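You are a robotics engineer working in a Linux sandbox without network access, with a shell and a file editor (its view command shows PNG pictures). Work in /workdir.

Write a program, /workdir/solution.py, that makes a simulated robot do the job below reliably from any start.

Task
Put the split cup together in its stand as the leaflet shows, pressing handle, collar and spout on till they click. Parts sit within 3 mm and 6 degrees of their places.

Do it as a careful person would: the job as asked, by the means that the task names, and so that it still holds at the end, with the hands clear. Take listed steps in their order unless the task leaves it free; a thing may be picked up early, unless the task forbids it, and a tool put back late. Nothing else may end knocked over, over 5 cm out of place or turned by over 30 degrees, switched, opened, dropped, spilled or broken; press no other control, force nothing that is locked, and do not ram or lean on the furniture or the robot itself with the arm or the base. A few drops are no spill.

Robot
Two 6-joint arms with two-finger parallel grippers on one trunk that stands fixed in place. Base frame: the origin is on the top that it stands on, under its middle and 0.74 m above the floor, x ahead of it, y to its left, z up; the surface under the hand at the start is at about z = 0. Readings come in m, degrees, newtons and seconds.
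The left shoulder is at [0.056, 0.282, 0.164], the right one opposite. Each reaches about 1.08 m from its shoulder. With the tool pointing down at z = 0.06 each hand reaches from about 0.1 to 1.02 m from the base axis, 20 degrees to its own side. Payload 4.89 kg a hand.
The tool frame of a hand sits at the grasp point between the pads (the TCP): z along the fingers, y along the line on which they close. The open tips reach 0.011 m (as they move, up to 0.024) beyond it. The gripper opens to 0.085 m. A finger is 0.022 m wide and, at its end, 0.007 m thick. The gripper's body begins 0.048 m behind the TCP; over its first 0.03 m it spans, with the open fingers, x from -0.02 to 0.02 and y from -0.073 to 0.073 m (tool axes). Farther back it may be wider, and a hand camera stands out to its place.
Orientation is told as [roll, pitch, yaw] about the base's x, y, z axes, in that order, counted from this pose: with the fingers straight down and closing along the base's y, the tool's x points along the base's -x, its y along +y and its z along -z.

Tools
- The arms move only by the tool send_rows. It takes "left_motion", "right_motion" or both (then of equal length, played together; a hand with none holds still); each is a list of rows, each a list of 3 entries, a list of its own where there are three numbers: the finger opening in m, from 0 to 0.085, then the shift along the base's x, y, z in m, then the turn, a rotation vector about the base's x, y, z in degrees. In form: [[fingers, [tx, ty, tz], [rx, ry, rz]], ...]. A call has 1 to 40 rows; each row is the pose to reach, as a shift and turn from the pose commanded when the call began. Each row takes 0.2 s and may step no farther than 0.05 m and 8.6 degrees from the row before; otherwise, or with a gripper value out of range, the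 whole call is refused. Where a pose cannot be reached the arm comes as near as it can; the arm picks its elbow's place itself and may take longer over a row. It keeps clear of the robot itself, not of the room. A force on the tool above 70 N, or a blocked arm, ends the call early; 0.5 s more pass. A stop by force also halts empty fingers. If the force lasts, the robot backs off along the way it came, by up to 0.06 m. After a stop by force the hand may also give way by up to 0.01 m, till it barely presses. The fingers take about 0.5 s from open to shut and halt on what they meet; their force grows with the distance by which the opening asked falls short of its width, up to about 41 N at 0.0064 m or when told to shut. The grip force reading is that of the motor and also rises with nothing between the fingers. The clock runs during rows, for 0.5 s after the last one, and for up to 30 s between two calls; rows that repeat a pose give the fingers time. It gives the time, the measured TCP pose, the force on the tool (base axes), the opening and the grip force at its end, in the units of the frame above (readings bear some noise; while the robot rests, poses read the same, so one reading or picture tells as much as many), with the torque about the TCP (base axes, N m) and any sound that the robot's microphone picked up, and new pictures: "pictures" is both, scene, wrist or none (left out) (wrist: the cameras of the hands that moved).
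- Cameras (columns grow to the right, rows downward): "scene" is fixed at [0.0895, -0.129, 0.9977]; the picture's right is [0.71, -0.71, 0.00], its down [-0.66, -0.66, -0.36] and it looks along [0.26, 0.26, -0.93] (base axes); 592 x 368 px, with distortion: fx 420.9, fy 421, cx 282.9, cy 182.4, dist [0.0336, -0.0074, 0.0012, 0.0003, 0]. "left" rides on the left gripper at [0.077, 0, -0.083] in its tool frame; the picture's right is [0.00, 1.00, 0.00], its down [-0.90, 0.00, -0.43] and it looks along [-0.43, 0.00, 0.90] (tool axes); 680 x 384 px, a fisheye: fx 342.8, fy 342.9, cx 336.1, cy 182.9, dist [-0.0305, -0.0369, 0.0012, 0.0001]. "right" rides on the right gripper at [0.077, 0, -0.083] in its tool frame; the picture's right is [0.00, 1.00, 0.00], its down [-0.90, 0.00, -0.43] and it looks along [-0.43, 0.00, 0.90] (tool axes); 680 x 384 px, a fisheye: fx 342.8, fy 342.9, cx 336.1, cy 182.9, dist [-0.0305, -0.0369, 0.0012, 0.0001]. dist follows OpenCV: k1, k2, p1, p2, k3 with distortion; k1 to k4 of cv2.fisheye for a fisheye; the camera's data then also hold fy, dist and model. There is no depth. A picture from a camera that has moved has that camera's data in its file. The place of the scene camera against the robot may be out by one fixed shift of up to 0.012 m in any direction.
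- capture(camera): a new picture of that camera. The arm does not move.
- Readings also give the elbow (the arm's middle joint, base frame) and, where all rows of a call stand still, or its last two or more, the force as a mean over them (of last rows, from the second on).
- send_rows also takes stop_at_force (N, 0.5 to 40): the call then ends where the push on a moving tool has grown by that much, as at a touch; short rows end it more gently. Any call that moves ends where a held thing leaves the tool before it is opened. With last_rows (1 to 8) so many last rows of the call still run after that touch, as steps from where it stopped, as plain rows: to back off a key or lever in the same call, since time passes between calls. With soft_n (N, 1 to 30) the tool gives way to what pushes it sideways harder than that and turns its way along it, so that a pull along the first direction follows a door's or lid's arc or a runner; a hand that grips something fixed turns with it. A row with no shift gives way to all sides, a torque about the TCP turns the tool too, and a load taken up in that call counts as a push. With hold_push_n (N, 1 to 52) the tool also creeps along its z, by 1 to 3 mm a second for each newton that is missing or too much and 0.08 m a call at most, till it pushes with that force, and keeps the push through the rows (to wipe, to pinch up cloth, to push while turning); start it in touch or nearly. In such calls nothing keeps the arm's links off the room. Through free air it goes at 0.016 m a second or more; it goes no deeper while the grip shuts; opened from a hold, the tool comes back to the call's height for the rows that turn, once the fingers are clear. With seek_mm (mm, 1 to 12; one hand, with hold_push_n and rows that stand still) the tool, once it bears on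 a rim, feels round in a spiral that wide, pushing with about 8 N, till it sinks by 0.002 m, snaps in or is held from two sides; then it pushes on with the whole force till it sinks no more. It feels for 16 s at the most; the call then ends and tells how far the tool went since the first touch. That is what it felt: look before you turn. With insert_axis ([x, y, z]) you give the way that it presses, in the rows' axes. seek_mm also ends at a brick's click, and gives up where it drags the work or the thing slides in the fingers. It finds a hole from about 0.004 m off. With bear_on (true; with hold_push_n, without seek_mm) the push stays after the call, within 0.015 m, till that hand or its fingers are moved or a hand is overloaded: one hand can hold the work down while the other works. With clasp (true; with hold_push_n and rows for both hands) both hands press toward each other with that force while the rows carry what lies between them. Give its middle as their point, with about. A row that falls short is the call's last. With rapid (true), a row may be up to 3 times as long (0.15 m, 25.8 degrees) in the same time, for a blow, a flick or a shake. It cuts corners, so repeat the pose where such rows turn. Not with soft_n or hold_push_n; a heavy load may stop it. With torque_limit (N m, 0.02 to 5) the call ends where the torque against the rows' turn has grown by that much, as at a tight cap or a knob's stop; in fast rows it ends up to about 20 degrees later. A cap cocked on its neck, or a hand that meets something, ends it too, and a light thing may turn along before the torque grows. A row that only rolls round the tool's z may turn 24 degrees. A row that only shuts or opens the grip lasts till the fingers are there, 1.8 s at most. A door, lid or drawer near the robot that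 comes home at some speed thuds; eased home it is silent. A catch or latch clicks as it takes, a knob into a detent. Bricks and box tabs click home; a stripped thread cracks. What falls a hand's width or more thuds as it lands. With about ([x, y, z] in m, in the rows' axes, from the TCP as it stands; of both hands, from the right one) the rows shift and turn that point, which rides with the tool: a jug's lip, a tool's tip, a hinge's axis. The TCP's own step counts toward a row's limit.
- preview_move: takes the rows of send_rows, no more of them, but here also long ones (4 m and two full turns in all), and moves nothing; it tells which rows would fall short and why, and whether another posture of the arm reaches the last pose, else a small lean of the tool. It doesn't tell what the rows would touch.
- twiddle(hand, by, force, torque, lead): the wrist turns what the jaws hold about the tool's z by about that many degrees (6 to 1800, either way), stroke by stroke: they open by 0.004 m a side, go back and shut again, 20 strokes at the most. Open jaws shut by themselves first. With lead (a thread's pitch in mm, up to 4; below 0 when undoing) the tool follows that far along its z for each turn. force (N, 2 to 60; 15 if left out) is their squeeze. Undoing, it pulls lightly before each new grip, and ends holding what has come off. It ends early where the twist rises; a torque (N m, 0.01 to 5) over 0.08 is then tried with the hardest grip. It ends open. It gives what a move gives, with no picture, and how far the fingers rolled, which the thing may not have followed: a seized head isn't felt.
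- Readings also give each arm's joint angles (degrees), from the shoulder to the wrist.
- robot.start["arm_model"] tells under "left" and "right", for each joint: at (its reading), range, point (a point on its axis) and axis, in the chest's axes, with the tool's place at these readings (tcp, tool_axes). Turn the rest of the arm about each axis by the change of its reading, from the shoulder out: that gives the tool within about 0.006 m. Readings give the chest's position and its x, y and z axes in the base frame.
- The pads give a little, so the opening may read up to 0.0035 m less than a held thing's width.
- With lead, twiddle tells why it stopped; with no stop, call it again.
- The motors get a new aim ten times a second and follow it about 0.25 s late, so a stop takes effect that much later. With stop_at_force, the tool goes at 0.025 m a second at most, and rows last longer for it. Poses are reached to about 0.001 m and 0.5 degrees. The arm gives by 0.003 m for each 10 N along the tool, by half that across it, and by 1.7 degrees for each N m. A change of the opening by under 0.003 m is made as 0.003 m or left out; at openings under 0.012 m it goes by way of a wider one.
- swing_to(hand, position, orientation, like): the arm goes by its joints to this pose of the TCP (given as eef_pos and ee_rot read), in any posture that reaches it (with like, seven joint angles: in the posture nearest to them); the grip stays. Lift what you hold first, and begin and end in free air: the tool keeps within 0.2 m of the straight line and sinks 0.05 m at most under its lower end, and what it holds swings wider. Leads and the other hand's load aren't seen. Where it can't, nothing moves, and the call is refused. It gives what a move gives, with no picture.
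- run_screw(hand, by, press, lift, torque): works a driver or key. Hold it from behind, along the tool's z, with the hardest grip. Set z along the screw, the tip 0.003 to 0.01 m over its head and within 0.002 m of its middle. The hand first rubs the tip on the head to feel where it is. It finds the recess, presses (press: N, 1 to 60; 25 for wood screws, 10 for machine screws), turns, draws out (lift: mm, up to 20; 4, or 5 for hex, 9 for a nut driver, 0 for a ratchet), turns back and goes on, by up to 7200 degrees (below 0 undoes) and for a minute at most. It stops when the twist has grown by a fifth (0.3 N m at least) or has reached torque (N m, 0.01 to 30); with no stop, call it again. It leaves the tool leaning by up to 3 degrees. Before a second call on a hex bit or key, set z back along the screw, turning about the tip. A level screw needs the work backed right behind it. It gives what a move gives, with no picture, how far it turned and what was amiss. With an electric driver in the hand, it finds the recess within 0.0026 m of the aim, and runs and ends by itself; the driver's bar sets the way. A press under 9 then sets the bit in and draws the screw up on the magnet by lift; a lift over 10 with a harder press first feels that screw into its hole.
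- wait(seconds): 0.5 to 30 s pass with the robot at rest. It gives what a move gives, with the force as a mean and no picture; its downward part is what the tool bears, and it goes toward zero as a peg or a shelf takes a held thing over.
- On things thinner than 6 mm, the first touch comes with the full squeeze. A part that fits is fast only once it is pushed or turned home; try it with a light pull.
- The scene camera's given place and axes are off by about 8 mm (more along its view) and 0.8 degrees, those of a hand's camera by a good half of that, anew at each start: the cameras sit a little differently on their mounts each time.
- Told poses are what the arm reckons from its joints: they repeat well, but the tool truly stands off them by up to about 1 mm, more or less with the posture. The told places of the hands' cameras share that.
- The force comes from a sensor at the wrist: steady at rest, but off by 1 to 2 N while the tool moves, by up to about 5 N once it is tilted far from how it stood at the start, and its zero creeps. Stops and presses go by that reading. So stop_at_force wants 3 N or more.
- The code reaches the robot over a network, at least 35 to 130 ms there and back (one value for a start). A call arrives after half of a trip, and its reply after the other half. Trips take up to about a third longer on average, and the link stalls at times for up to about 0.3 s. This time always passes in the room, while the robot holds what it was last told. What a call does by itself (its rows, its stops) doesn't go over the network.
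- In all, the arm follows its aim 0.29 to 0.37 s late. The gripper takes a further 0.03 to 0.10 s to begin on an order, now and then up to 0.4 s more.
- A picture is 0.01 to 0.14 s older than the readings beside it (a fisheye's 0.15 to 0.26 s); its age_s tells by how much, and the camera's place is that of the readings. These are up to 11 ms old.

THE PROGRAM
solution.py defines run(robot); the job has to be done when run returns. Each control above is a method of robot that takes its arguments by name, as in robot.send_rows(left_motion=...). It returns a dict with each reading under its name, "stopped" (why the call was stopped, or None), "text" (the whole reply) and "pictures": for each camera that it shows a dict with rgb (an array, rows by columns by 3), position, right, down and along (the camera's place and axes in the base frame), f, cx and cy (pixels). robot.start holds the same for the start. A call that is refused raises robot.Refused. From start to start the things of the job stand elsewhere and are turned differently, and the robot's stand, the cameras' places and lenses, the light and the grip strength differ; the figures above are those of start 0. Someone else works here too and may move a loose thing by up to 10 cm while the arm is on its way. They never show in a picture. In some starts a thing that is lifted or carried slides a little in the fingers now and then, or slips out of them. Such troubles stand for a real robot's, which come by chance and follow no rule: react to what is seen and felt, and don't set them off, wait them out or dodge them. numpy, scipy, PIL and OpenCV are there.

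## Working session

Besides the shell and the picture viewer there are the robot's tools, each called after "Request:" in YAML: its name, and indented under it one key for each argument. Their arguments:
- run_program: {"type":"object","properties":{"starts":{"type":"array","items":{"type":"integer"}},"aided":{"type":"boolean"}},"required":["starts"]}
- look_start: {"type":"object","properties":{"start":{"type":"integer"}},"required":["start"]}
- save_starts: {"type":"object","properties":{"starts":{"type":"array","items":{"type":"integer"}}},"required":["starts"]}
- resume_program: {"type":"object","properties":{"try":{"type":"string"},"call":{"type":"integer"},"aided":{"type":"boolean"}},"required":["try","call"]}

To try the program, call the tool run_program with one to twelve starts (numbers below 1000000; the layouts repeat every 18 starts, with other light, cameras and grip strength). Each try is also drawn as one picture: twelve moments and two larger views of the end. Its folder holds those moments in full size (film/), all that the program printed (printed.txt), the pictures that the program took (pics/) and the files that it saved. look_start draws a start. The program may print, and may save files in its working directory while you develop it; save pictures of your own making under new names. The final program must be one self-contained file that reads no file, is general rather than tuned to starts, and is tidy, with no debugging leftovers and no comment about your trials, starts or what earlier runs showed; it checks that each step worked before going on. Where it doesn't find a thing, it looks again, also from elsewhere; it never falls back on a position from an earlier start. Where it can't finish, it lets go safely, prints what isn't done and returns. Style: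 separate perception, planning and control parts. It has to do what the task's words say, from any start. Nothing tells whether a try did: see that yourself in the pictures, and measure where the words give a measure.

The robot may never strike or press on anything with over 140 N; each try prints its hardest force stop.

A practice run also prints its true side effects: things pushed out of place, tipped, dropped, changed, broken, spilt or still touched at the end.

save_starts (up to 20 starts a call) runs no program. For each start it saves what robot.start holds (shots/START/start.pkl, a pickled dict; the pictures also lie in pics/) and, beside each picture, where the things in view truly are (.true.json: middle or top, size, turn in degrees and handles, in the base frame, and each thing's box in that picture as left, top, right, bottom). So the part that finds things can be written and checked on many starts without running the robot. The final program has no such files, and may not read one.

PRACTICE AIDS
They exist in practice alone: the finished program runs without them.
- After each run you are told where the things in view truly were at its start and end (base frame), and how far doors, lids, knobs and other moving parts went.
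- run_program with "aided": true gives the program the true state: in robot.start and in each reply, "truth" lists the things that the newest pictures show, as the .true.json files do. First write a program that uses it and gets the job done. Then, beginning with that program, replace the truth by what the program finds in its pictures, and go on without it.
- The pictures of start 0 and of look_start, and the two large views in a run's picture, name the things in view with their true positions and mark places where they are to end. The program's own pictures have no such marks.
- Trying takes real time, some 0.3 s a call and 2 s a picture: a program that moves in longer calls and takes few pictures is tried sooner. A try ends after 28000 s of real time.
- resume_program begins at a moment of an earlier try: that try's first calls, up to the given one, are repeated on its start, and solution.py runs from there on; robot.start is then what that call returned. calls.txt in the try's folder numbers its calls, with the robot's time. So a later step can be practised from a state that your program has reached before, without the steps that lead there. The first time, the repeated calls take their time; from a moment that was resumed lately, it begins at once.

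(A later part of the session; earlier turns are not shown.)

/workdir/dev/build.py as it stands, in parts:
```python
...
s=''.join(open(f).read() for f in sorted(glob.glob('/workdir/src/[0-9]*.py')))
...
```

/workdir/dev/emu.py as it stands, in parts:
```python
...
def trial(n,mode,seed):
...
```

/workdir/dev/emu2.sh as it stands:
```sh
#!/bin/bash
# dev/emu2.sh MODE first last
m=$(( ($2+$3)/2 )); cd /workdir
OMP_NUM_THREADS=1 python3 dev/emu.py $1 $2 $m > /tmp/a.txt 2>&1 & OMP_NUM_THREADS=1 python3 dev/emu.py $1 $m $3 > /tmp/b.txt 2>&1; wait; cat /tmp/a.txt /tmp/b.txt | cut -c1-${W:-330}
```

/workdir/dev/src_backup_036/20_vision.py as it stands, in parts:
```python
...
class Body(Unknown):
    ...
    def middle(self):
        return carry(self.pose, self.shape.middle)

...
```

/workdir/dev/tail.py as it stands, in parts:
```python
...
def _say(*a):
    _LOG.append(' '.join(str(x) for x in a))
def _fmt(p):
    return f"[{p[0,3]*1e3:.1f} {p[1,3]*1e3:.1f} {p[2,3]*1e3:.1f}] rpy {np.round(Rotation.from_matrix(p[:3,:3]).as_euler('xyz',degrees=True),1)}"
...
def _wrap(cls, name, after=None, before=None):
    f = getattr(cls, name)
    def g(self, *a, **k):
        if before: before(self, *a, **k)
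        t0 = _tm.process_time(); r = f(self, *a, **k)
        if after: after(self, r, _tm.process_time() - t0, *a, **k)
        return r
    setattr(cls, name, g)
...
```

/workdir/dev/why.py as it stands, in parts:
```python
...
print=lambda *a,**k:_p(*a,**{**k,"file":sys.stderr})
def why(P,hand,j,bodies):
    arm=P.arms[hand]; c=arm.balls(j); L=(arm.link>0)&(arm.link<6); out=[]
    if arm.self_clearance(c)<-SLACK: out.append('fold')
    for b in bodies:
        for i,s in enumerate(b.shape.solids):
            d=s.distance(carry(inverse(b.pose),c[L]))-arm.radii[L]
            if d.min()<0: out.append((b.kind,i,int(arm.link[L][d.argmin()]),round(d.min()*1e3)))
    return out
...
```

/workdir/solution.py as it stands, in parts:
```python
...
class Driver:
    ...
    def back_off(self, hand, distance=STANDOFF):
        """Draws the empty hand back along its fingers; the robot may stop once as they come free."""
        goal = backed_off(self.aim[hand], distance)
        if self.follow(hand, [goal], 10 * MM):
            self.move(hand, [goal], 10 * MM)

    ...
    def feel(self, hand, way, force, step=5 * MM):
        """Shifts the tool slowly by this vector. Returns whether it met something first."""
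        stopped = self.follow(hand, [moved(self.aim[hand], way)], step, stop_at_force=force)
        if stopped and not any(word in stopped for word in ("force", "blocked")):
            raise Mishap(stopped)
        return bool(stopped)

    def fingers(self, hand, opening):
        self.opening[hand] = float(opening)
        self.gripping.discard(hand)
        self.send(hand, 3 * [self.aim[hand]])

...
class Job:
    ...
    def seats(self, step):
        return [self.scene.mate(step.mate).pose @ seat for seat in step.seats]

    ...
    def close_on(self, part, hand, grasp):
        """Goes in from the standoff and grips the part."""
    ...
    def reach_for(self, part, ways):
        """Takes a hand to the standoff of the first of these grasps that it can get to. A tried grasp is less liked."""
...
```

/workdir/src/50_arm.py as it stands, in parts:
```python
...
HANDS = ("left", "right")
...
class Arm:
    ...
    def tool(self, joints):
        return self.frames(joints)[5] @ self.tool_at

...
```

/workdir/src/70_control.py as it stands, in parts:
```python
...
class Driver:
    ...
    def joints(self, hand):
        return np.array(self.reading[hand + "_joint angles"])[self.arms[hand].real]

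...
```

```bash
cd /workdir; SRC=/workdir/dev/src_backup_036 OMP_NUM_THREADS=1 python3 dev/emu.py move 12 13 | cut -c1-400; cat dev/why.py | head -40; cat src/50_arm.py
```

```text
12 L12 FAILED the collar could not be fitted 119s collar moved to [0.461 0.296 0.017] {'the collar had to be dragged clear first.': 12, 'there is no way to pass the collar to the other hand.': 2} {'DRAG': 12, 'HO-col': 2, 'PUTBACK': 2}
import builtins; _p=builtins.print
print=lambda *a,**k:_p(*a,**{**k,"file":sys.stderr})
def why(P,hand,j,bodies):
    arm=P.arms[hand]; c=arm.balls(j); L=(arm.link>0)&(arm.link<6); out=[]
    if arm.self_clearance(c)<-SLACK: out.append('fold')
    for b in bodies:
        for i,s in enumerate(b.shape.solids):
            d=s.distance(carry(inverse(b.pose),c[L]))-arm.radii[L]
            if d.min()<0: out.append((b.kind,i,int(arm.link[L][d.argmin()]),round(d.min()*1e3)))
    return out
def whyroute(P,hand,goal,oj):
    d=P.driver; arm=P.arms[hand]; o=OTHER[hand]; start=d.joints(hand); gap,load=max(d.gap(hand),d.opening[hand]),P.scene.load(hand)
    B=P.scene.bodies()+hand_bodies(P.arms[o].tool(oj),d.gap(o),P.scene.load(o)); room=lambda j:clearances(hand_bodies(arm.tool(j),gap,load),B)
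    def bad(j,m): return why(P,hand,j,B)+([] if P.arms_gap(hand,j,oj,True)>0 else ['arms'])+[('room',B[k].kind,round(room(j)[k]*1e3,1),round(m[k]*1e3,1)) for k in np.flatnonzero(room(j)<m)]
    m=np.minimum(room(start),room(goal)); m=np.minimum(.7*m,m-MM)
    print(' ',hand,'start',start.round(0),bad(start,0*m),'goal',goal.round(0),arm.tool(goal)[:3,3],bad(goal,0*m),'other',oj.round(0))
    for h in (.13,.17):
        up,down=([j,*P.climb(hand,j,gap,load,h)] for j in(start,goal))
        if not(up and down): print('   climb',h,bool(up),bool(down)); continue
        path=up[1:]+P.swing([up[-1],down[-1]])+down[-2::-1]; b=[(k,bad(j,m)) for k,j in enumerate(path) if bad(j,m)]; print('   ',h,len(up),len(path),len(down),b[:1],b[-1:])
_t=Planner.trip
def trip(P,hand,goal,*later):
    r=_t(P,hand,goal,*later)
    if r is None and sys._getframe(2).f_code.co_name!='look_from':
        o=OTHER[hand]; R=[w for w in P.refuges[o] if all(P.arms_gap(hand,j,w)>0 for j in (goal,*later))]; print('refuges apart',len(R),sys._getframe(3).f_code.co_name)
        w=R[0] if R and not P.scene.load(o) else P.driver.joints(o)
        if P.route(o,w) is None: whyroute(P,o,w,P.driver.joints(hand))
        whyroute(P,hand,goal,w)
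    return r
Planner.trip=trip


# ======================================================================================
# Planning, part 1: the arms' kinematics and bulk
# ======================================================================================

HANDS = ("left", "right")
OTHER = {"left": "right", "right": "left"}
WIDE = 0.085


class Arm:
    """One arm, built from the model that the robot tells. Its links are chains of balls."""

    def __init__(self, model, chest):
        self.real = [k for k, axis in enumerate(model["axis"]) if np.any(axis)]
        self.at = np.array(model["at"])[self.real]
        self.low, self.high = np.array(model["range"])[self.real].T + [[3], [-3]]
        self.points = carry(chest, np.array(model["point"])[self.real])
        self.axes = unit(np.array(model["axis"])[self.real]) @ chest[:3, :3].T
        self.tool_at = chest @ pose_of(model["tcp"], Rotation.from_matrix(np.transpose(model["tool_axes"])).as_matrix())
        self.screws = np.zeros((6, 4, 4))
        self.screws[:, :3, :3] = np.cross(self.axes[:, None], np.eye(3)).transpose(0, 2, 1)
        self.screws[:, :3, 3] = -np.cross(self.axes, self.points)
        self.link, self.centres, self.radii = self.bulk()

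    def bulk(self):
        base, shoulder, elbow, wrist, roll, _ = self.points
        out, pitch, hand = unit(shoulder - base), unit(roll - wrist), self.tool_at[:3, 2]
        cross = roll + self.axes[4] * (self.axes[4] @ (self.tool_at[:3, 3] - roll))
        upper_end = elbow + out * (out @ (shoulder - elbow))
        chains = [
            (0, base - 0.13 * Z, base, 0.078), (1, base, base + 0.17 * out, 0.08), (1, shoulder, upper_end, 0.05),
            (1, elbow, upper_end + 0.02 * out, 0.068),
            (2, elbow, wrist, 0.045), (2, wrist - 0.035 * pitch, wrist, 0.048),
            (3, wrist, roll, 0.045), (3, roll - 0.3 * (cross - roll), roll, 0.048), (4, roll, cross, 0.045),
            (4, cross - 0.03 * hand, cross, 0.048), (5, cross, cross + 0.08 * hand, 0.043)]
        balls = [(link, centre, radius) for link, start, end, radius in chains
                 for centre in np.linspace(start, end, int(np.linalg.norm(end - start) / (0.6 * radius)) + 2)]
        hand_balls = [((0, 0, -0.125), 0.048), ((0.08, 0, -0.1), 0.028), ((-0.04, 0, -0.1), 0.03),
                      *[((0, side * y, z), radius) for side in (-1, 1)
                        for y, z, radius in ((0.045, -0.07, 0.04), (0.04, -0.03, 0.035), (0.025, 0.005, 0.03))]]
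        balls += [(6, carry(self.tool_at, centre), radius) for centre, radius in hand_balls]
        return (np.array(column) for column in zip(*balls))

    def frames(self, joints):
        """How each link has moved from the posture in which the model was told."""
        angles = ((joints - self.at) * DEG)[:, None, None]
        steps = np.eye(4) + np.sin(angles) * self.screws + (1 - np.cos(angles)) * (self.screws @ self.screws)
        return np.array(list(itertools.accumulate(steps, np.matmul)))

    def tool(self, joints):
        return self.frames(joints)[5] @ self.tool_at

    def balls(self, joints):
        frames = self.frames(joints)[np.minimum(self.link, 5)]
        return np.einsum("nij,nj->ni", frames[:, :3, :3], self.centres) + frames[:, :3, 3]

    def first_guess(self, pose):
        """The starting posture, swung toward the pose and with the hand rolled as it asks."""
        joints = self.at.copy()
        here, there = (carry(p, -0.24 * Z) - self.points[0] for p in (self.tool_at, pose))
        aside = (self.points[4] - self.points[0]) @ self.axes[1]
        slant = [np.arcsin(np.clip(aside / np.hypot(*v[:2]), -1, 1)) / DEG for v in (here, there)]
        joints[0] += wrap(heading(there) - slant[1] - heading(here) + slant[0]) * self.axes[0, 2]
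        axes = self.tool(joints)[:3, :3].T @ pose[:3, :3]
        roll = np.arctan2(axes[1, 0] - axes[0, 1], axes[0, 0] + axes[1, 1]) / DEG
        joints[5] += roll * np.sign(self.axes[5] @ self.tool_at[:3, 2])
        return joints

    def solve(self, pose, near=None):
        """Joint angles that reach the pose, continuing from near if given; None if there are none."""
        joints = self.first_guess(pose) if near is None else near.copy()
        for _ in range(25):
            frames = self.frames(joints)
            tool = frames[5] @ self.tool_at
            error = np.r_[pose[:3, 3] - tool[:3, 3], 0.15 * np.cross(tool[:3, :3].T, pose[:3, :3].T).sum(0)]
            if np.linalg.norm(error) < 0.05 * MM:
                if near is None:
                    joints[5] = wrap(joints[5])
                return joints if np.all((joints > self.low) & (joints < self.high)) and 15 < joints[4] < 165 else None
            axes = np.einsum("nij,nj->ni", frames[:, :3, :3], self.axes)
            points = np.einsum("nij,nj->ni", frames[:, :3, :3], self.points) + frames[:, :3, 3]
            jacobian = np.hstack([np.cross(axes, tool[:3, 3] - points), 0.3 * axes]).T
            step = jacobian.T @ np.linalg.solve(jacobian @ jacobian.T + 1e-4 * np.eye(6), error) / DEG
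            joints += step * min(1, 25 / np.abs(step).max())
        return None

    def self_clearance(self, centres):
        """How far the wrist and hand are from the upper arm, and the hand from the forearm."""
        gaps = cdist(centres, centres) - self.radii[:, None] - self.radii
        return min(gaps[self.link <= 1][:, self.link >= 3].min(), gaps[self.link == 2][:, self.link == 6].min())
```

```bash
cd /workdir; cat > /tmp/dbg.py <<'E'
import sys; sys.argv=['x']
exec(open('/workdir/dev/emu.py').read())
exec(open('/workdir/dev/why.py').read())
ATTEMPTS=3
trial(12,'move',12)
print([(b.kind,b.middle.round(3)) for b in J.scene.loose], J.scene.stand.middle)
for h in HANDS: print(h,J.driver.joints(h),J.driver.tool(h)[:3,3])
E
OMP_NUM_THREADS=1 python3 /tmp/dbg.py 2>&1 | cut -c1-420 | head -60
```

```text
Trying again, as the collar is not seen where it was.
Trying again, as the collar had to be dragged clear first.
Trying again, as the collar had to be dragged clear first.
12 L12 FAILED the collar could not be fitted 21s collar moved to [0.461 0.296 0.017]  {'DRAG': 2}
[('spout', array([0.448, 0.32 , 0.076])), ('lid', array([ 0.487, -0.077,  0.025]))] [0.343 0.01  0.026]
left [  0.1536 -17.436  115.8688  98.4355  89.995    0.1565] [0.42   0.2848 0.27  ]
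right [  0.1584 -17.444  115.859   98.4094  90.0009   0.1497] [ 0.42   -0.2852  0.27  ]
```

```bash
cd /workdir; W=260 timeout 560 dev/emu2.sh base 0 16
```

```text
0 L0 ok 31s handle at [0.153 0.36  0.009] {'the handle had to be dragged clear first.': 1} {'DRAG': 1, 'OUT handle [0.139 0.282 0.009] [-18. -30.]': 1, 'HO-han': 1}
1 L1 ok 16s handle at [0.197 0.362 0.018]  {'OUT handle [0.197 0.362 0.018] [30. 17.]': 1, 'HO-han': 1}
2 L2 ok 14s handle at [0.174 0.361 0.009]  {'OUT handle [0.174 0.361 0.009] [48. 13.]': 1, 'HO-han': 1}
3 L3 ok 20s handle at [0.175 0.438 0.009] {'the handle had to be dragged clear first.': 1} {'DRAG': 1, 'views2': 1, 'OUT handle [0.189 0.517 0.009] [35.  0.]': 1, 'HO-han': 1}
4 L4 ok 12s handle at [0.165 0.348 0.018]  {'OUT handle [0.165 0.348 0.018] [ 25. -43.]': 1}
5 L5 ok 10s handle at [0.181 0.398 0.018]  {'OUT handle [0.181 0.398 0.018] []': 1, 'BASE:work>fit_part>pick>feel': 12, 'HO-han': 1, 'BASE:hand_over>travel_to>travel': 3}
6 L6 ok 8s handle at [0.196 0.35  0.018]  {'OUT handle [0.196 0.35  0.018] [35.  0.]': 1, 'HO-han': 1}
7 L7 ok 9s handle at [ 0.198 -0.437  0.018]  {'OUT handle [ 0.198 -0.437  0.018] [20.  0.]': 1, 'HO-han': 1}
8 L8 ok 18s handle at [0.198 0.426 0.018]  {'OUT handle [0.198 0.426 0.018] [30. 17.]': 1}
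9 L9 ok 16s handle at [0.199 0.357 0.018]  {'OUT handle [0.199 0.357 0.018] [30. 17.]': 1, 'HO-han': 1}
10 L10 ok 16s handle at [0.197 0.437 0.018]  {'OUT handle [0.197 0.437 0.018] [34.  9.]': 1, 'HO-han': 1}
11 L11 ok 10s handle at [0.162 0.369 0.018]  {'OUT handle [0.162 0.369 0.018] [ 43. -25.]': 1}
12 L12 ok 15s handle at [0.178 0.369 0.009] {'the handle had to be dragged clear first.': 1} {'DRAG': 1, 'HO-han': 1}
13 L13 ok 11s handle at [0.153 0.358 0.018]  {'OUT handle [0.153 0.358 0.018] [ 61. -35.]': 1}
14 L14 ok 9s handle at [0.195 0.344 0.018]  {'OUT handle [0.195 0.344 0.018] [34.  9.]': 1}
15 L15 ok 12s handle at [0.195 0.386 0.018]  {'OUT handle [0.195 0.386 0.018] [ 30. -18.]': 1, 'HO-han': 1}
```

```bash
cd /workdir; cat dev/build.py; cat dev/s.sh; python3 dev/build.py; cat >> solution.py <<'E'

# practice harness: shifts the stand behind the program's back
_ins = Job.insert
_fp = Job.fit_part
def _early(): return int(abs(_JOB.driver.robot.start['left_eef_pos'][0]) * 1e4) % 2 == 0
def _shove(job, hand):
    job.driver.feel(hand, np.array([0.012, 0.022, 0]), 35); _say('SHOVED')
def _insert(self, step, seat):
    _ins(self, step, seat)
    if step.kind == 'cup' and not hasattr(self, 'shoved'):
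        self.shoved = (self.scene.held.hand, self.grasp)
        if MODE == 'early': _shove(self, self.scene.held.hand)
def _fit(self, step):
    _fp(self, step)
    if step.kind == 'cup' and MODE == 'late':
        cup = self.scene.fitted.pop(); hand, grasp = self.shoved
        best = min(self.seats(step), key=lambda s: 0)
        self.reach_for(cup, [(hand, grasp)]); self.close_on(cup, hand, grasp); _shove(self, hand)
        self.driver.fingers(hand, grasp.opening); self.driver.back_off(hand); self.scene.fitted.append(cup)
Job.insert, Job.fit_part = _insert, _fit
_wrap(Scene, 'follow_stand', lambda s, r, t, v: _say('FOLLOW', len(v), _fmt(s.stand.pose)))
MODE = 'early'
E
cp solution.py /tmp/harness_early.py; sed "s/^MODE = 'early'/MODE = 'late'/" solution.py > /tmp/harness_late.py
```

```text
import glob,sys
s=''.join(open(f).read() for f in sorted(glob.glob('/workdir/src/[0-9]*.py')))
if 'final' not in sys.argv: s+=open('/workdir/dev/tail.py').read()
for a in sys.argv[1:]:
    if a.endswith('.py'): s+=open(a).read()
compile(s,'solution.py','exec'); open('/workdir/solution.py','w').write(s); print(len(s.split('\n')),'lines')
#!/bin/bash
# short digest of a run
for d in "$@"; do echo "== $d"; grep -E "MISHAP|LOWER.*False|HANDOVER|Traceback|TRACK.*False|HELD.*False|PLACED.*False|left the tool|HEARD|heard: [^s]|blocked|reach|above" $d/log.txt | cut -c1-${W:-200}; done
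2371 lines
```

Request:
run_program:
  starts: [144]
  aided: true

```text
start 144: the program ran to its end; ended at 804 s after 369 calls; force stops 0; side effects: none; picture: runs/041_start144/film.png
truly, at the start (base frame, m): split cup middle [0.215, 0.282, 0.049], turned -74.0 degrees; long divider middle [0.284, -0.14, 0.047], turned -90.0 degrees; medium divider middle [0.374, -0.14, 0.047], turned -90.0 degrees; medium divider middle [0.464, -0.14, 0.047], turned -90.0 degrees; short divider middle [0.329, -0.27, 0.047], turned -90.0 degrees; short divider middle [0.419, -0.27, 0.047], turned -90.0 degrees; dust lid middle [0.483, 0.06, 0.026], turned -90.0 degrees; cup handle middle [0.229, 0.434, 0.018], turned 81.0 degrees; cup collar middle [0.372, 0.228, 0.017], turned 16.0 degrees; cup spout middle [0.448, 0.37, 0.076], turned -90.0 degrees; split cup leaflet middle [0.65, 0.077, 0.133], turned -90.0 degrees; split cup board middle [0.373, 0.06, 0.033], turned -90.0 degrees; cup stand middle [0.343, 0.06, 0.026], turned -90.0 degrees
truly, at the end (base frame, m): split cup middle [0.353, 0.074, 0.063], turned -92.0 degrees; dust lid middle [0.354, 0.074, 0.12], turned -91.0 degrees; cup handle middle [0.352, -0.003, 0.065], turned -91.0 degrees; cup collar middle [0.353, 0.074, 0.103], turned 15.0 degrees; cup spout middle [0.355, 0.14, 0.094], turned -92.0 degrees; cup stand middle [0.353, 0.074, 0.026], turned -91.0 degrees; split cup board middle [0.373, 0.06, 0.033], turned -90.0 degrees; split cup leaflet middle [0.65, 0.077, 0.133], turned -90.0 degrees
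Trying again, as the cup does not go home.
Trying again, as the part slipped out of the fingers.
The cup is put together.
```

```bash
cd /workdir; dev/s.sh runs/041_start144; grep -E "FOLLOW|SHOVED" runs/041_start144/log.txt; cp /tmp/harness_late.py solution.py
```

```text
== runs/041_start144
MISHAP the cup does not go home
  #188 t=416.8 r n=14 g=0 d=[ 0.  0. 45.] r=0 {'stop_at_force': 35} -> [ 421.8 -270.5  129.2] F [-0.7, -0.2, 0.5] gap 0.0/34.5 stopped in row 10 (right hand): the held thing left the tool
MISHAP the part slipped out of the fingers
MISHAP there is no clear way for the right arm
MISHAP there is no clear way for the right arm
MISHAP there is no clear way for the right arm
MISHAP there is no clear way for the right arm
  #334 t=739.8 l n=10 g=21 d=[ 0.1 -0.9 50. ] r=0  -> [354.  127.3 169.6] F [-0.7, 0.6, -0.1] gap 20.9/0.0 stopped in row 7 (left hand): the held thing left the tool
SHOVED
FOLLOW 3 [352.8 75.2 23.3] rpy [ -0.1   0.  -90.9]
```

Request:
run_program:
  starts: [146]
  aided: true

```text
start 146: the program ran to its end; ended at 828 s after 392 calls; force stops 0; side effects: none; picture: runs/042_start146/film.png
truly, at the start (base frame, m): split cup middle [0.177, 0.181, 0.046], turned -38.0 degrees; long divider middle [0.285, -0.19, 0.047], turned -90.0 degrees; medium divider middle [0.375, -0.19, 0.047], turned -90.0 degrees; medium divider middle [0.465, -0.19, 0.047], turned -90.0 degrees; short divider middle [0.33, -0.32, 0.047], turned -90.0 degrees; short divider middle [0.42, -0.32, 0.047], turned -90.0 degrees; dust lid middle [0.483, 0.01, 0.026], turned -90.0 degrees; cup handle middle [0.234, 0.351, 0.018], turned 23.0 degrees; cup collar middle [0.406, 0.157, 0.017], turned -86.0 degrees; cup spout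 middle [0.448, 0.32, 0.076], turned -90.0 degrees; split cup leaflet middle [0.651, -0.002, 0.133], turned -90.0 degrees; split cup board middle [0.373, 0.01, 0.033], turned -90.0 degrees; cup stand middle [0.343, 0.01, 0.026], turned -90.0 degrees
truly, at the end (base frame, m): split cup middle [0.354, 0.026, 0.063], turned -91.0 degrees; dust lid middle [0.354, 0.025, 0.12], turned -92.0 degrees; cup handle middle [0.353, -0.051, 0.065], turned -90.0 degrees; cup collar middle [0.354, 0.026, 0.103], turned -88.0 degrees; cup spout middle [0.355, 0.092, 0.094], turned -91.0 degrees; cup stand middle [0.354, 0.026, 0.026], turned -91.0 degrees; split cup board middle [0.373, 0.01, 0.033], turned -90.0 degrees; split cup leaflet middle [0.651, -0.002, 0.133], turned -90.0 degrees
Trying again, as the cup is not seen in its place.
Trying again, as the cup is not seen in its place.
Trying again, as the cup is not seen in its place.
The cup is put together.
```

```bash
cd /workdir; python3 dev/build.py final; cp solution.py dev/solution_043.py; rm -rf dev/src_backup_043; cp -r src dev/src_backup_043; awk 'length>120' solution.py; python3 -m pyflakes solution.py 2>/dev/null; grep -nE "open\(|pickle|truth|_say|start [0-9]" solution.py
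```

```text
2277 lines
```

Request:
run_program:
  starts: [162,163,164,165,166,167,192,193,194,195,196,197]

```text
start 162: the program ran to its end; ended at 674 s after 324 calls; force stops 0; side effects: none; picture: runs/043_start162/film.png
truly, at the start (base frame, m): split cup middle [0.215, 0.282, 0.049], turned -74.0 degrees; long divider middle [0.284, -0.14, 0.047], turned -90.0 degrees; medium divider middle [0.374, -0.14, 0.047], turned -90.0 degrees; medium divider middle [0.464, -0.14, 0.047], turned -90.0 degrees; short divider middle [0.329, -0.27, 0.047], turned -90.0 degrees; short divider middle [0.419, -0.27, 0.047], turned -90.0 degrees; dust lid middle [0.483, 0.06, 0.026], turned -90.0 degrees; cup handle middle [0.229, 0.434, 0.018], turned 81.0 degrees; cup collar middle [0.372, 0.228, 0.017], turned 16.0 degrees; cup spout middle [0.448, 0.37, 0.076], turned -90.0 degrees; split cup leaflet middle [0.65, 0.077, 0.133], turned -90.0 degrees; split cup board middle [0.373, 0.06, 0.033], turned -90.0 degrees; cup stand middle [0.343, 0.06, 0.026], turned -90.0 degrees
truly, at the end (base frame, m): split cup middle [0.343, 0.059, 0.063], turned -90.0 degrees; dust lid middle [0.343, 0.059, 0.12], turned -89.0 degrees; cup handle middle [0.343, -0.017, 0.065], turned -89.0 degrees; cup collar middle [0.343, 0.059, 0.103], turned 15.0 degrees; cup spout middle [0.344, 0.125, 0.094], turned -91.0 degrees; cup stand middle [0.343, 0.06, 0.026], turned -90.0 degrees; split cup board middle [0.373, 0.06, 0.033], turned -90.0 degrees; split cup leaflet middle [0.65, 0.077, 0.133], turned -90.0 degrees
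The cup is put together.

start 163: the program ran to its end; ended at 697 s after 346 calls; force stops 0; side effects: none; picture: runs/043_start163/film.png
truly, at the start (base frame, m): split cup middle [0.223, 0.222, 0.049], turned -158.0 degrees; long divider middle [0.284, -0.14, 0.047], turned -90.0 degrees; medium divider middle [0.374, -0.14, 0.047], turned -90.0 degrees; medium divider middle [0.464, -0.14, 0.047], turned -90.0 degrees; short divider middle [0.329, -0.27, 0.047], turned -90.0 degrees; short divider middle [0.419, -0.27, 0.047], turned -90.0 degrees; dust lid middle [0.483, 0.06, 0.026], turned -90.0 degrees; cup handle middle [0.22, 0.344, 0.018], turned -79.0 degrees; cup collar middle [0.405, 0.262, 0.017], turned -29.0 degrees; cup spout middle [0.448, 0.37, 0.076], turned -90.0 degrees; split cup leaflet middle [0.652, 0.06, 0.133], turned -90.0 degrees; split cup board middle [0.373, 0.06, 0.033], turned -90.0 degrees; cup stand middle [0.343, 0.06, 0.026], turned -90.0 degrees
truly, at the end (base frame, m): split cup middle [0.343, 0.06, 0.063], turned -90.0 degrees; dust lid middle [0.343, 0.059, 0.12], turned -88.0 degrees; cup handle middle [0.343, -0.017, 0.065], turned -90.0 degrees; cup collar middle [0.343, 0.06, 0.103], turned -29.0 degrees; cup spout middle [0.342, 0.126, 0.094], turned -90.0 degrees; cup stand middle [0.343, 0.06, 0.026], turned -90.0 degrees; split cup board middle [0.373, 0.06, 0.033], turned -90.0 degrees; split cup leaflet middle [0.652, 0.06, 0.133], turned -90.0 degrees
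The cup is put together.

start 164: the program ran to its end; ended at 693 s after 346 calls; force stops 0; side effects: none; picture: runs/043_start164/film.png
truly, at the start (base frame, m): split cup middle [0.177, 0.181, 0.046], turned -38.0 degrees; long divider middle [0.285, -0.19, 0.047], turned -90.0 degrees; medium divider middle [0.375, -0.19, 0.047], turned -90.0 degrees; medium divider middle [0.465, -0.19, 0.047], turned -90.0 degrees; short divider middle [0.33, -0.32, 0.047], turned -90.0 degrees; short divider middle [0.42, -0.32, 0.047], turned -90.0 degrees; dust lid middle [0.483, 0.01, 0.026], turned -90.0 degrees; cup handle middle [0.234, 0.351, 0.018], turned 23.0 degrees; cup collar middle [0.406, 0.157, 0.017], turned -86.0 degrees; cup spout middle [0.448, 0.32, 0.076], turned -90.0 degrees; split cup leaflet middle [0.651, -0.002, 0.133], turned -90.0 degrees; split cup board middle [0.373, 0.01, 0.033], turned -90.0 degrees; cup stand middle [0.343, 0.01, 0.026], turned -90.0 degrees
truly, at the end (base frame, m): split cup middle [0.343, 0.009, 0.063], turned -90.0 degrees; dust lid middle [0.343, 0.01, 0.12], turned -90.0 degrees; cup handle middle [0.343, -0.067, 0.065], turned -91.0 degrees; cup collar middle [0.343, 0.009, 0.103], turned -83.0 degrees; cup spout middle [0.343, 0.075, 0.094], turned -91.0 degrees; cup stand middle [0.343, 0.01, 0.026], turned -90.0 degrees; split cup board middle [0.373, 0.01, 0.033], turned -90.0 degrees; split cup leaflet middle [0.651, -0.002, 0.133], turned -90.0 degrees
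The cup is put together.

start 165: the program ran to its end; ended at 629 s after 326 calls; force stops 0; side effects: none; picture: runs/043_start165/film.png
truly, at the start (base frame, m): split cup middle [0.183, 0.215, 0.046], turned 29.0 degrees; long divider middle [0.284, -0.19, 0.047], turned -90.0 degrees; medium divider middle [0.374, -0.19, 0.047], turned -90.0 degrees; medium divider middle [0.464, -0.19, 0.047], turned -90.0 degrees; short divider middle [0.329, -0.32, 0.047], turned -90.0 degrees; short divider middle [0.419, -0.32, 0.047], turned -90.0 degrees; dust lid middle [0.483, 0.01, 0.026], turned -90.0 degrees; cup handle middle [0.306, 0.395, 0.018], turned 77.0 degrees; cup collar middle [0.427, 0.214, 0.017], turned 50.0 degrees; cup spout middle [0.448, 0.32, 0.076], turned -90.0 degrees; split cup leaflet middle [0.652, 0.042, 0.133], turned -90.0 degrees; split cup board middle [0.373, 0.01, 0.033], turned -90.0 degrees; cup stand middle [0.343, 0.01, 0.026], turned -90.0 degrees
truly, at the end (base frame, m): split cup middle [0.343, 0.009, 0.063], turned -90.0 degrees; dust lid middle [0.343, 0.009, 0.12], turned -89.0 degrees; cup handle middle [0.344, -0.067, 0.065], turned -89.0 degrees; cup collar middle [0.343, 0.009, 0.103], turned 53.0 degrees; cup spout middle [0.343, 0.075, 0.094], turned -90.0 degrees; split cup leaflet middle [0.652, 0.042, 0.133], turned -90.0 degrees; cup stand middle [0.343, 0.01, 0.026], turned -90.0 degrees; split cup board middle [0.373, 0.01, 0.033], turned -90.0 degrees
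The cup is put together.

start 166: the program ran to its end; ended at 728 s after 356 calls; force stops 0; side effects: none; picture: runs/043_start166/film.png
truly, at the start (base frame, m): split cup middle [0.199, 0.219, 0.049], turned 171.0 degrees; long divider middle [0.234, -0.14, 0.047], turned -90.0 degrees; medium divider middle [0.324, -0.14, 0.047], turned -90.0 degrees; medium divider middle [0.414, -0.14, 0.047], turned -90.0 degrees; short divider middle [0.279, -0.27, 0.047], turned -90.0 degrees; short divider middle [0.369, -0.27, 0.047], turned -90.0 degrees; dust lid middle [0.433, 0.06, 0.026], turned -90.0 degrees; cup handle middle [0.225, 0.311, 0.018], turned 3.0 degrees; cup collar middle [0.414, 0.266, 0.017], turned -9.0 degrees; cup spout middle [0.398, 0.37, 0.076], turned -90.0 degrees; split cup leaflet middle [0.6, 0.072, 0.133], turned -90.0 degrees
truly, at the end (base frame, m): split cup middle [0.293, 0.059, 0.063], turned -90.0 degrees; dust lid middle [0.294, 0.059, 0.12], turned -88.0 degrees; cup handle middle [0.293, -0.017, 0.065], turned -91.0 degrees; cup collar middle [0.293, 0.059, 0.103], turned -13.0 degrees; cup spout middle [0.294, 0.125, 0.094], turned -91.0 degrees; split cup leaflet middle [0.6, 0.072, 0.133], turned -90.0 degrees; cup stand middle [0.293, 0.06, 0.026], turned -90.0 degrees; split cup board middle [0.323, 0.06, 0.033], turned -90.0 degrees
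Trying again, as the fingers did not get hold of the collar.
The cup is put together.

start 167: the program ran to its end; ended at 703 s after 343 calls; force stops 0; side effects: none; picture: runs/043_start167/film.png
truly, at the start (base frame, m): split cup middle [0.221, 0.234, 0.049], turned -39.0 degrees; long divider middle [0.234, -0.14, 0.047], turned -90.0 degrees; medium divider middle [0.324, -0.14, 0.047], turned -90.0 degrees; medium divider middle [0.414, -0.14, 0.047], turned -90.0 degrees; short divider middle [0.279, -0.27, 0.047], turned -90.0 degrees; short divider middle [0.369, -0.27, 0.047], turned -90.0 degrees; dust lid middle [0.433, 0.06, 0.026], turned -90.0 degrees; cup handle middle [0.209, 0.348, 0.018], turned 12.0 degrees; cup collar middle [0.41, 0.222, 0.017], turned 36.0 degrees; cup spout middle [0.398, 0.37, 0.076], turned -90.0 degrees; split cup leaflet middle [0.598, 0.06, 0.133], turned -90.0 degrees; split cup board middle [0.323, 0.06, 0.033], turned -90.0 degrees; cup stand middle [0.293, 0.06, 0.026], turned -90.0 degrees
truly, at the end (base frame, m): split cup middle [0.293, 0.059, 0.063], turned -90.0 degrees; dust lid middle [0.293, 0.059, 0.12], turned -90.0 degrees; cup handle middle [0.292, -0.017, 0.065], turned -91.0 degrees; cup collar middle [0.293, 0.059, 0.103], turned 38.0 degrees; cup spout middle [0.294, 0.125, 0.094], turned -91.0 degrees; split cup leaflet middle [0.598, 0.06, 0.133], turned -90.0 degrees; cup stand middle [0.293, 0.06, 0.026], turned -90.0 degrees; split cup board middle [0.323, 0.06, 0.033], turned -90.0 degrees
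Trying again, as the part slipped out of the fingers.
The cup is put together.

start 192: the program ran to its end; ended at 790 s after 365 calls; force stops 0; side effects: none; picture: runs/043_start192/film.png
truly, at the start (base frame, m): split cup middle [0.246, 0.289, 0.049], turned -36.0 degrees; long divider middle [0.284, -0.19, 0.047], turned -90.0 degrees; medium divider middle [0.374, -0.19, 0.047], turned -90.0 degrees; medium divider middle [0.464, -0.19, 0.047], turned -90.0 degrees; short divider middle [0.329, -0.32, 0.047], turned -90.0 degrees; short divider middle [0.419, -0.32, 0.047], turned -90.0 degrees; dust lid middle [0.487, -0.077, 0.025], turned -7.0 degrees; cup handle middle [0.212, 0.117, 0.018], turned -42.0 degrees; cup collar middle [0.425, 0.206, 0.017], turned -163.0 degrees; cup spout middle [0.448, 0.32, 0.076], turned -90.0 degrees; split cup leaflet middle [0.648, 0.01, 0.133], turned -90.0 degrees
truly, at the end (base frame, m): split cup middle [0.343, 0.009, 0.063], turned -90.0 degrees; dust lid middle [0.343, 0.009, 0.12], turned -7.0 degrees; cup handle middle [0.343, -0.067, 0.065], turned -90.0 degrees; cup collar middle [0.343, 0.009, 0.103], turned 14.0 degrees; cup spout middle [0.344, 0.075, 0.094], turned -90.0 degrees; cup stand middle [0.343, 0.01, 0.026], turned -90.0 degrees; split cup board middle [0.373, 0.01, 0.033], turned -90.0 degrees; split cup leaflet middle [0.648, 0.01, 0.133], turned -90.0 degrees
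Trying again, as the part slipped out of the fingers.
The cup is put together.

start 193: the program ran to its end; ended at 769 s after 368 calls; force stops 0; side effects: none; picture: runs/043_start193/film.png
truly, at the start (base frame, m): split cup middle [0.134, 0.21, 0.046], turned 101.0 degrees; long divider middle [0.234, -0.14, 0.047], turned -90.0 degrees; medium divider middle [0.324, -0.14, 0.047], turned -90.0 degrees; medium divider middle [0.414, -0.14, 0.047], turned -90.0 degrees; short divider middle [0.279, -0.27, 0.047], turned -90.0 degrees; short divider middle [0.369, -0.27, 0.047], turned -90.0 degrees; dust lid middle [0.433, 0.06, 0.026], turned -90.0 degrees; cup handle middle [0.188, 0.429, 0.018], turned -26.0 degrees; cup collar middle [0.328, 0.226, 0.017], turned 132.0 degrees; cup spout middle [0.398, 0.37, 0.076], turned -90.0 degrees; split cup leaflet middle [0.598, 0.06, 0.133], turned -90.0 degrees; split cup board middle [0.323, 0.06, 0.033], turned -90.0 degrees
truly, at the end (base frame, m): split cup middle [0.292, 0.059, 0.063], turned -89.0 degrees; dust lid middle [0.292, 0.059, 0.12], turned -88.0 degrees; cup handle middle [0.293, -0.017, 0.065], turned -90.0 degrees; cup collar middle [0.292, 0.059, 0.103], turned 143.0 degrees; cup spout middle [0.292, 0.125, 0.094], turned -90.0 degrees; split cup leaflet middle [0.598, 0.06, 0.133], turned -90.0 degrees; cup stand middle [0.293, 0.06, 0.026], turned -90.0 degrees; split cup board middle [0.323, 0.06, 0.033], turned -90.0 degrees
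Trying again, as the fingers did not get hold of the collar.
The cup is put together.

start 194: the program ran to its end; ended at 647 s after 316 calls; force stops 0; side effects: none; picture: runs/043_start194/film.png
truly, at the start (base frame, m): split cup middle [0.185, 0.159, 0.047], turned -94.0 degrees; long divider middle [0.285, -0.19, 0.047], turned -90.0 degrees; medium divider middle [0.375, -0.19, 0.047], turned -90.0 degrees; medium divider middle [0.465, -0.19, 0.047], turned -90.0 degrees; short divider middle [0.33, -0.32, 0.047], turned -90.0 degrees; short divider middle [0.42, -0.32, 0.047], turned -90.0 degrees; dust lid middle [0.483, 0.01, 0.026], turned -90.0 degrees; cup handle middle [0.224, 0.395, 0.018], turned 69.0 degrees; cup collar middle [0.468, 0.177, 0.017], turned -95.0 degrees; cup spout middle [0.448, 0.32, 0.076], turned -90.0 degrees; split cup leaflet middle [0.648, 0.01, 0.133], turned -90.0 degrees
truly, at the end (base frame, m): split cup middle [0.343, 0.009, 0.063], turned -90.0 degrees; dust lid middle [0.343, 0.009, 0.12], turned -89.0 degrees; cup handle middle [0.343, -0.067, 0.065], turned -90.0 degrees; cup collar middle [0.343, 0.009, 0.103], turned -96.0 degrees; cup spout middle [0.344, 0.075, 0.094], turned -90.0 degrees; cup stand middle [0.343, 0.01, 0.026], turned -90.0 degrees; split cup board middle [0.373, 0.01, 0.033], turned -90.0 degrees; split cup leaflet middle [0.648, 0.01, 0.133], turned -90.0 degrees
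The cup is put together.

start 195: the program ran to its end; ended at 694 s after 339 calls; force stops 0; side effects: none; picture: runs/043_start195/film.png
truly, at the start (base frame, m): split cup middle [0.208, 0.261, 0.049], turned 10.0 degrees; long divider middle [0.234, -0.14, 0.047], turned -90.0 degrees; medium divider middle [0.324, -0.14, 0.047], turned -90.0 degrees; medium divider middle [0.414, -0.14, 0.047], turned -90.0 degrees; short divider middle [0.279, -0.27, 0.047], turned -90.0 degrees; short divider middle [0.369, -0.27, 0.047], turned -90.0 degrees; dust lid middle [0.433, 0.06, 0.026], turned -90.0 degrees; cup handle middle [0.167, 0.376, 0.018], turned -4.0 degrees; cup collar middle [0.413, 0.271, 0.017], turned -154.0 degrees; cup spout middle [0.398, 0.37, 0.076], turned -90.0 degrees; split cup leaflet middle [0.598, 0.06, 0.133], turned -90.0 degrees; split cup board middle [0.323, 0.06, 0.033], turned -90.0 degrees; cup stand middle [0.293, 0.06, 0.026], turned -90.0 degrees
truly, at the end (base frame, m): split cup middle [0.293, 0.059, 0.063], turned -91.0 degrees; dust lid middle [0.294, 0.059, 0.12], turned -91.0 degrees; cup handle middle [0.292, -0.017, 0.065], turned -92.0 degrees; cup collar middle [0.293, 0.059, 0.103], turned -157.0 degrees; cup spout middle [0.294, 0.125, 0.094], turned -90.0 degrees; split cup leaflet middle [0.598, 0.06, 0.133], turned -90.0 degrees; cup stand middle [0.293, 0.06, 0.026], turned -90.0 degrees; split cup board middle [0.323, 0.06, 0.033], turned -90.0 degrees
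Trying again, as the cup is not seen where it was.
The cup is put together.

start 196: the program ran to its end; ended at 719 s after 358 calls; force stops 0; side effects: none; picture: runs/043_start196/film.png
truly, at the start (base frame, m): split cup middle [0.192, 0.229, 0.049], turned -51.0 degrees; long divider middle [0.234, -0.14, 0.047], turned -90.0 degrees; medium divider middle [0.324, -0.14, 0.047], turned -90.0 degrees; medium divider middle [0.414, -0.14, 0.047], turned -90.0 degrees; short divider middle [0.279, -0.27, 0.047], turned -90.0 degrees; short divider middle [0.369, -0.27, 0.047], turned -90.0 degrees; dust lid middle [0.433, 0.06, 0.026], turned -90.0 degrees; cup handle middle [0.255, 0.376, 0.018], turned -22.0 degrees; cup collar middle [0.39, 0.236, 0.017], turned -48.0 degrees; cup spout middle [0.398, 0.37, 0.076], turned -90.0 degrees; split cup leaflet middle [0.6, 0.058, 0.133], turned -90.0 degrees; split cup board middle [0.323, 0.06, 0.033], turned -90.0 degrees; cup stand middle [0.293, 0.06, 0.026], turned -90.0 degrees
truly, at the end (base frame, m): split cup middle [0.293, 0.059, 0.063], turned -90.0 degrees; dust lid middle [0.293, 0.059, 0.12], turned -89.0 degrees; cup handle middle [0.292, -0.017, 0.065], turned -90.0 degrees; cup collar middle [0.293, 0.059, 0.103], turned -50.0 degrees; cup spout middle [0.294, 0.125, 0.094], turned -91.0 degrees; split cup leaflet middle [0.6, 0.058, 0.133], turned -90.0 degrees; cup stand middle [0.293, 0.06, 0.026], turned -90.0 degrees; split cup board middle [0.323, 0.06, 0.033], turned -90.0 degrees
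The cup is put together.

start 197: the program ran to its end; ended at 729 s after 360 calls; force stops 0; side effects: none; picture: runs/043_start197/film.png
truly, at the start (base frame, m): split cup middle [0.215, 0.181, 0.049], turned -141.0 degrees; long divider middle [0.285, -0.19, 0.047], turned -90.0 degrees; medium divider middle [0.375, -0.19, 0.047], turned -90.0 degrees; medium divider middle [0.465, -0.19, 0.047], turned -90.0 degrees; short divider middle [0.33, -0.32, 0.047], turned -90.0 degrees; short divider middle [0.42, -0.32, 0.047], turned -90.0 degrees; dust lid middle [0.483, 0.01, 0.026], turned -90.0 degrees; cup handle middle [0.288, 0.298, 0.018], turned 32.0 degrees; cup collar middle [0.456, 0.217, 0.017], turned 39.0 degrees; cup spout middle [0.448, 0.32, 0.076], turned -90.0 degrees; split cup leaflet middle [0.65, -0.054, 0.133], turned -90.0 degrees; split cup board middle [0.373, 0.01, 0.033], turned -90.0 degrees; cup stand middle [0.343, 0.01, 0.026], turned -90.0 degrees
truly, at the end (base frame, m): split cup middle [0.344, 0.01, 0.063], turned -91.0 degrees; dust lid middle [0.344, 0.01, 0.12], turned -89.0 degrees; cup handle middle [0.343, -0.067, 0.065], turned -90.0 degrees; cup collar middle [0.344, 0.01, 0.103], turned 39.0 degrees; cup spout middle [0.345, 0.076, 0.094], turned -91.0 degrees; split cup leaflet middle [0.65, -0.054, 0.133], turned -90.0 degrees; cup stand middle [0.343, 0.01, 0.026], turned -90.0 degrees; split cup board middle [0.373, 0.01, 0.033], turned -90.0 degrees
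Trying again, as the handle is not seen where it was.
The cup is put together.
```

```bash
cd /workdir; cat dev/inside.py; python3 dev/inside.py 043; ls runs/043_start166; head -5 runs/043_start166/calls.txt | cut -c1-300; ls runs/043_start166/pics | wc -l
```

```text
# montage of the cup's inside with all five dividers, before the collar goes on: python3 dev/inside.py RUN
exec(open('/workdir/dev/lib.py').read())
import sys
ims=[]
for d in sorted(sum((glob.glob(f'runs/{a}_*') for a in sys.argv[1:]),[])):
    F=sorted(glob.glob(d+'/pics/*_left.json')+glob.glob(d+'/pics/*_right.json'),key=lambda f:int(os.path.basename(f).split('_')[0])); best=None
    for f in F[-45:]:
        p=pic(f.replace('.json','.png')); rgb=p['rgb'].astype(np.float32)
        m={c:cv2.medianBlur((likeness(rgb,c)>.6).astype(np.uint8),3).astype(np.float32) for c in('pink','lime','orange','teal')}
        dens={c:cv2.blur(m[c],(81,81)) for c in m}; s=np.minimum(np.minimum(dens['pink']*2,dens['lime']),dens['orange'])
        s[:50]=s[-50:]=0; s[:,:110]=s[:,-110:]=0
        _,v,_,(x,y)=cv2.minMaxLoc(s); teal=cv2.blur(m['teal'],(131,131))[y,x]
        if v>0.012 and teal<0.13:
            tall=-p['along'][2]; score=min(v,0.04)*25+int(os.path.basename(f).split('_')[0])/25
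            if best is None or score>best[0]: best=(score,f,x,y,p['rgb'][:,:,::-1])
    if best is None: print(d,'none'); continue
    v,f,x,y,im=best; im=cv2.copyMakeBorder(np.ascontiguousarray(im),90,90,90,90,0)[y:y+180,x:x+180]
    im=cv2.resize(im,None,fx=2.13,fy=2.13,interpolation=cv2.INTER_CUBIC); im=(255*(im/255.)**.8).astype(np.uint8); cv2.putText(im,d[-3:]+' '+os.path.basename(f)[:-5],(3,16),0,.55,(255,255,0),2); ims.append(im)
show(ims,1560)
calls.txt
film
film.png
pics
printed.txt
solution.py
1 2.9 s send_rows
2 4.0 s wait
3 4.1 s capture
4 7.2 s send_rows
5 8.3 s wait
170
```

View /workdir/dev/sheet.png

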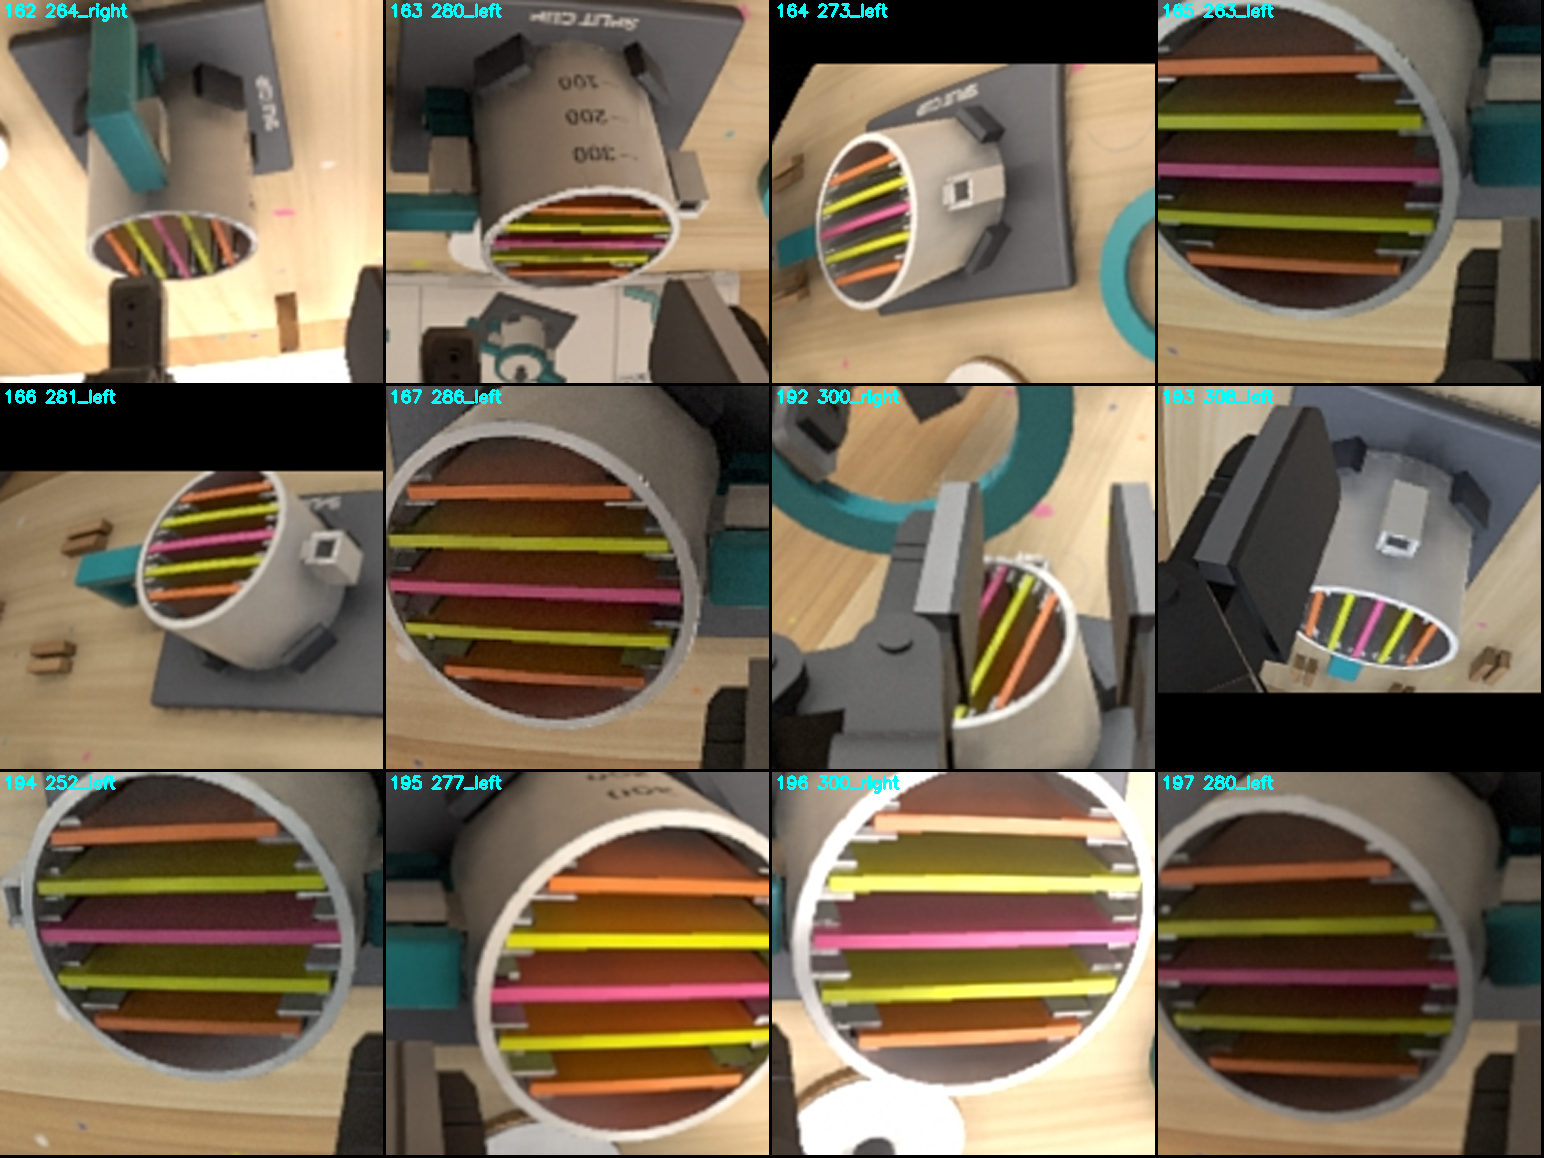

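```bash
cd /workdir; cat > /tmp/v.py <<'E'
exec(open('/workdir/dev/lib.py').read())
import sys
ims=[]
for d,lo,hi in (('runs/043_start166',275,300),('runs/043_start193',285,312),('runs/043_start192',282,300)):
    F=sorted(glob.glob(d+'/pics/*_left.png')+glob.glob(d+'/pics/*_right.png'),key=lambda f:int(os.path.basename(f).split('_')[0]))
    print(d,[os.path.basename(f)[:-4] for f in F if 240<int(os.path.basename(f).split('_')[0])<330])
E
python3 /tmp/v.py; sed -n 255,292p runs/043_start166/calls.txt | tr '\n' ';'
```

```text
runs/043_start166 ['241_right', '244_left', '245_right', '265_left', '266_right', '269_left', '281_left', '284_left', '287_left', '291_left', '300_left', '301_right', '305_left', '306_right', '327_left', '328_right']
runs/043_start193 ['241_right', '256_left', '257_right', '260_left', '261_right', '280_left', '281_right', '284_left', '301_left', '305_left', '308_left', '311_left', '321_left', '322_right', '325_left', '326_right']
runs/043_start192 ['259_left', '260_right', '263_left', '278_left', '281_left', '284_left', '288_left', '296_left', '297_right', '300_right', '313_left', '314_right', '317_left', '318_right']
255 526.3 s send_rows;256 529.7 s send_rows;257 533.3 s send_rows;258 538.6 s send_rows;259 541.3 s send_rows;260 542.3 s wait;261 542.4 s capture;262 542.5 s capture;263 549.8 s send_rows;264 550.8 s wait;265 550.9 s capture;266 551.0 s capture;267 553.5 s send_rows;268 554.5 s send_rows;269 555.6 s send_rows;270 556.6 s send_rows;271 557.7 s send_rows;272 560.6 s send_rows;273 562.0 s send_rows;274 563.4 s send_rows;275 566.1 s send_rows;276 571.3 s send_rows;277 573.9 s send_rows;278 575.8 s send_rows;279 577.6 s send_rows;280 580.5 s send_rows;281 584.1 s send_rows;282 587.8 s send_rows;283 589.1 s send_rows;284 591.4 s send_rows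;285 592.4 s wait;286 592.5 s capture;287 592.6 s capture;288 597.2 s send_rows;289 598.3 s wait;290 598.4 s capture;291 600.6 s send_rows;292 603.2 s send_rows;
```

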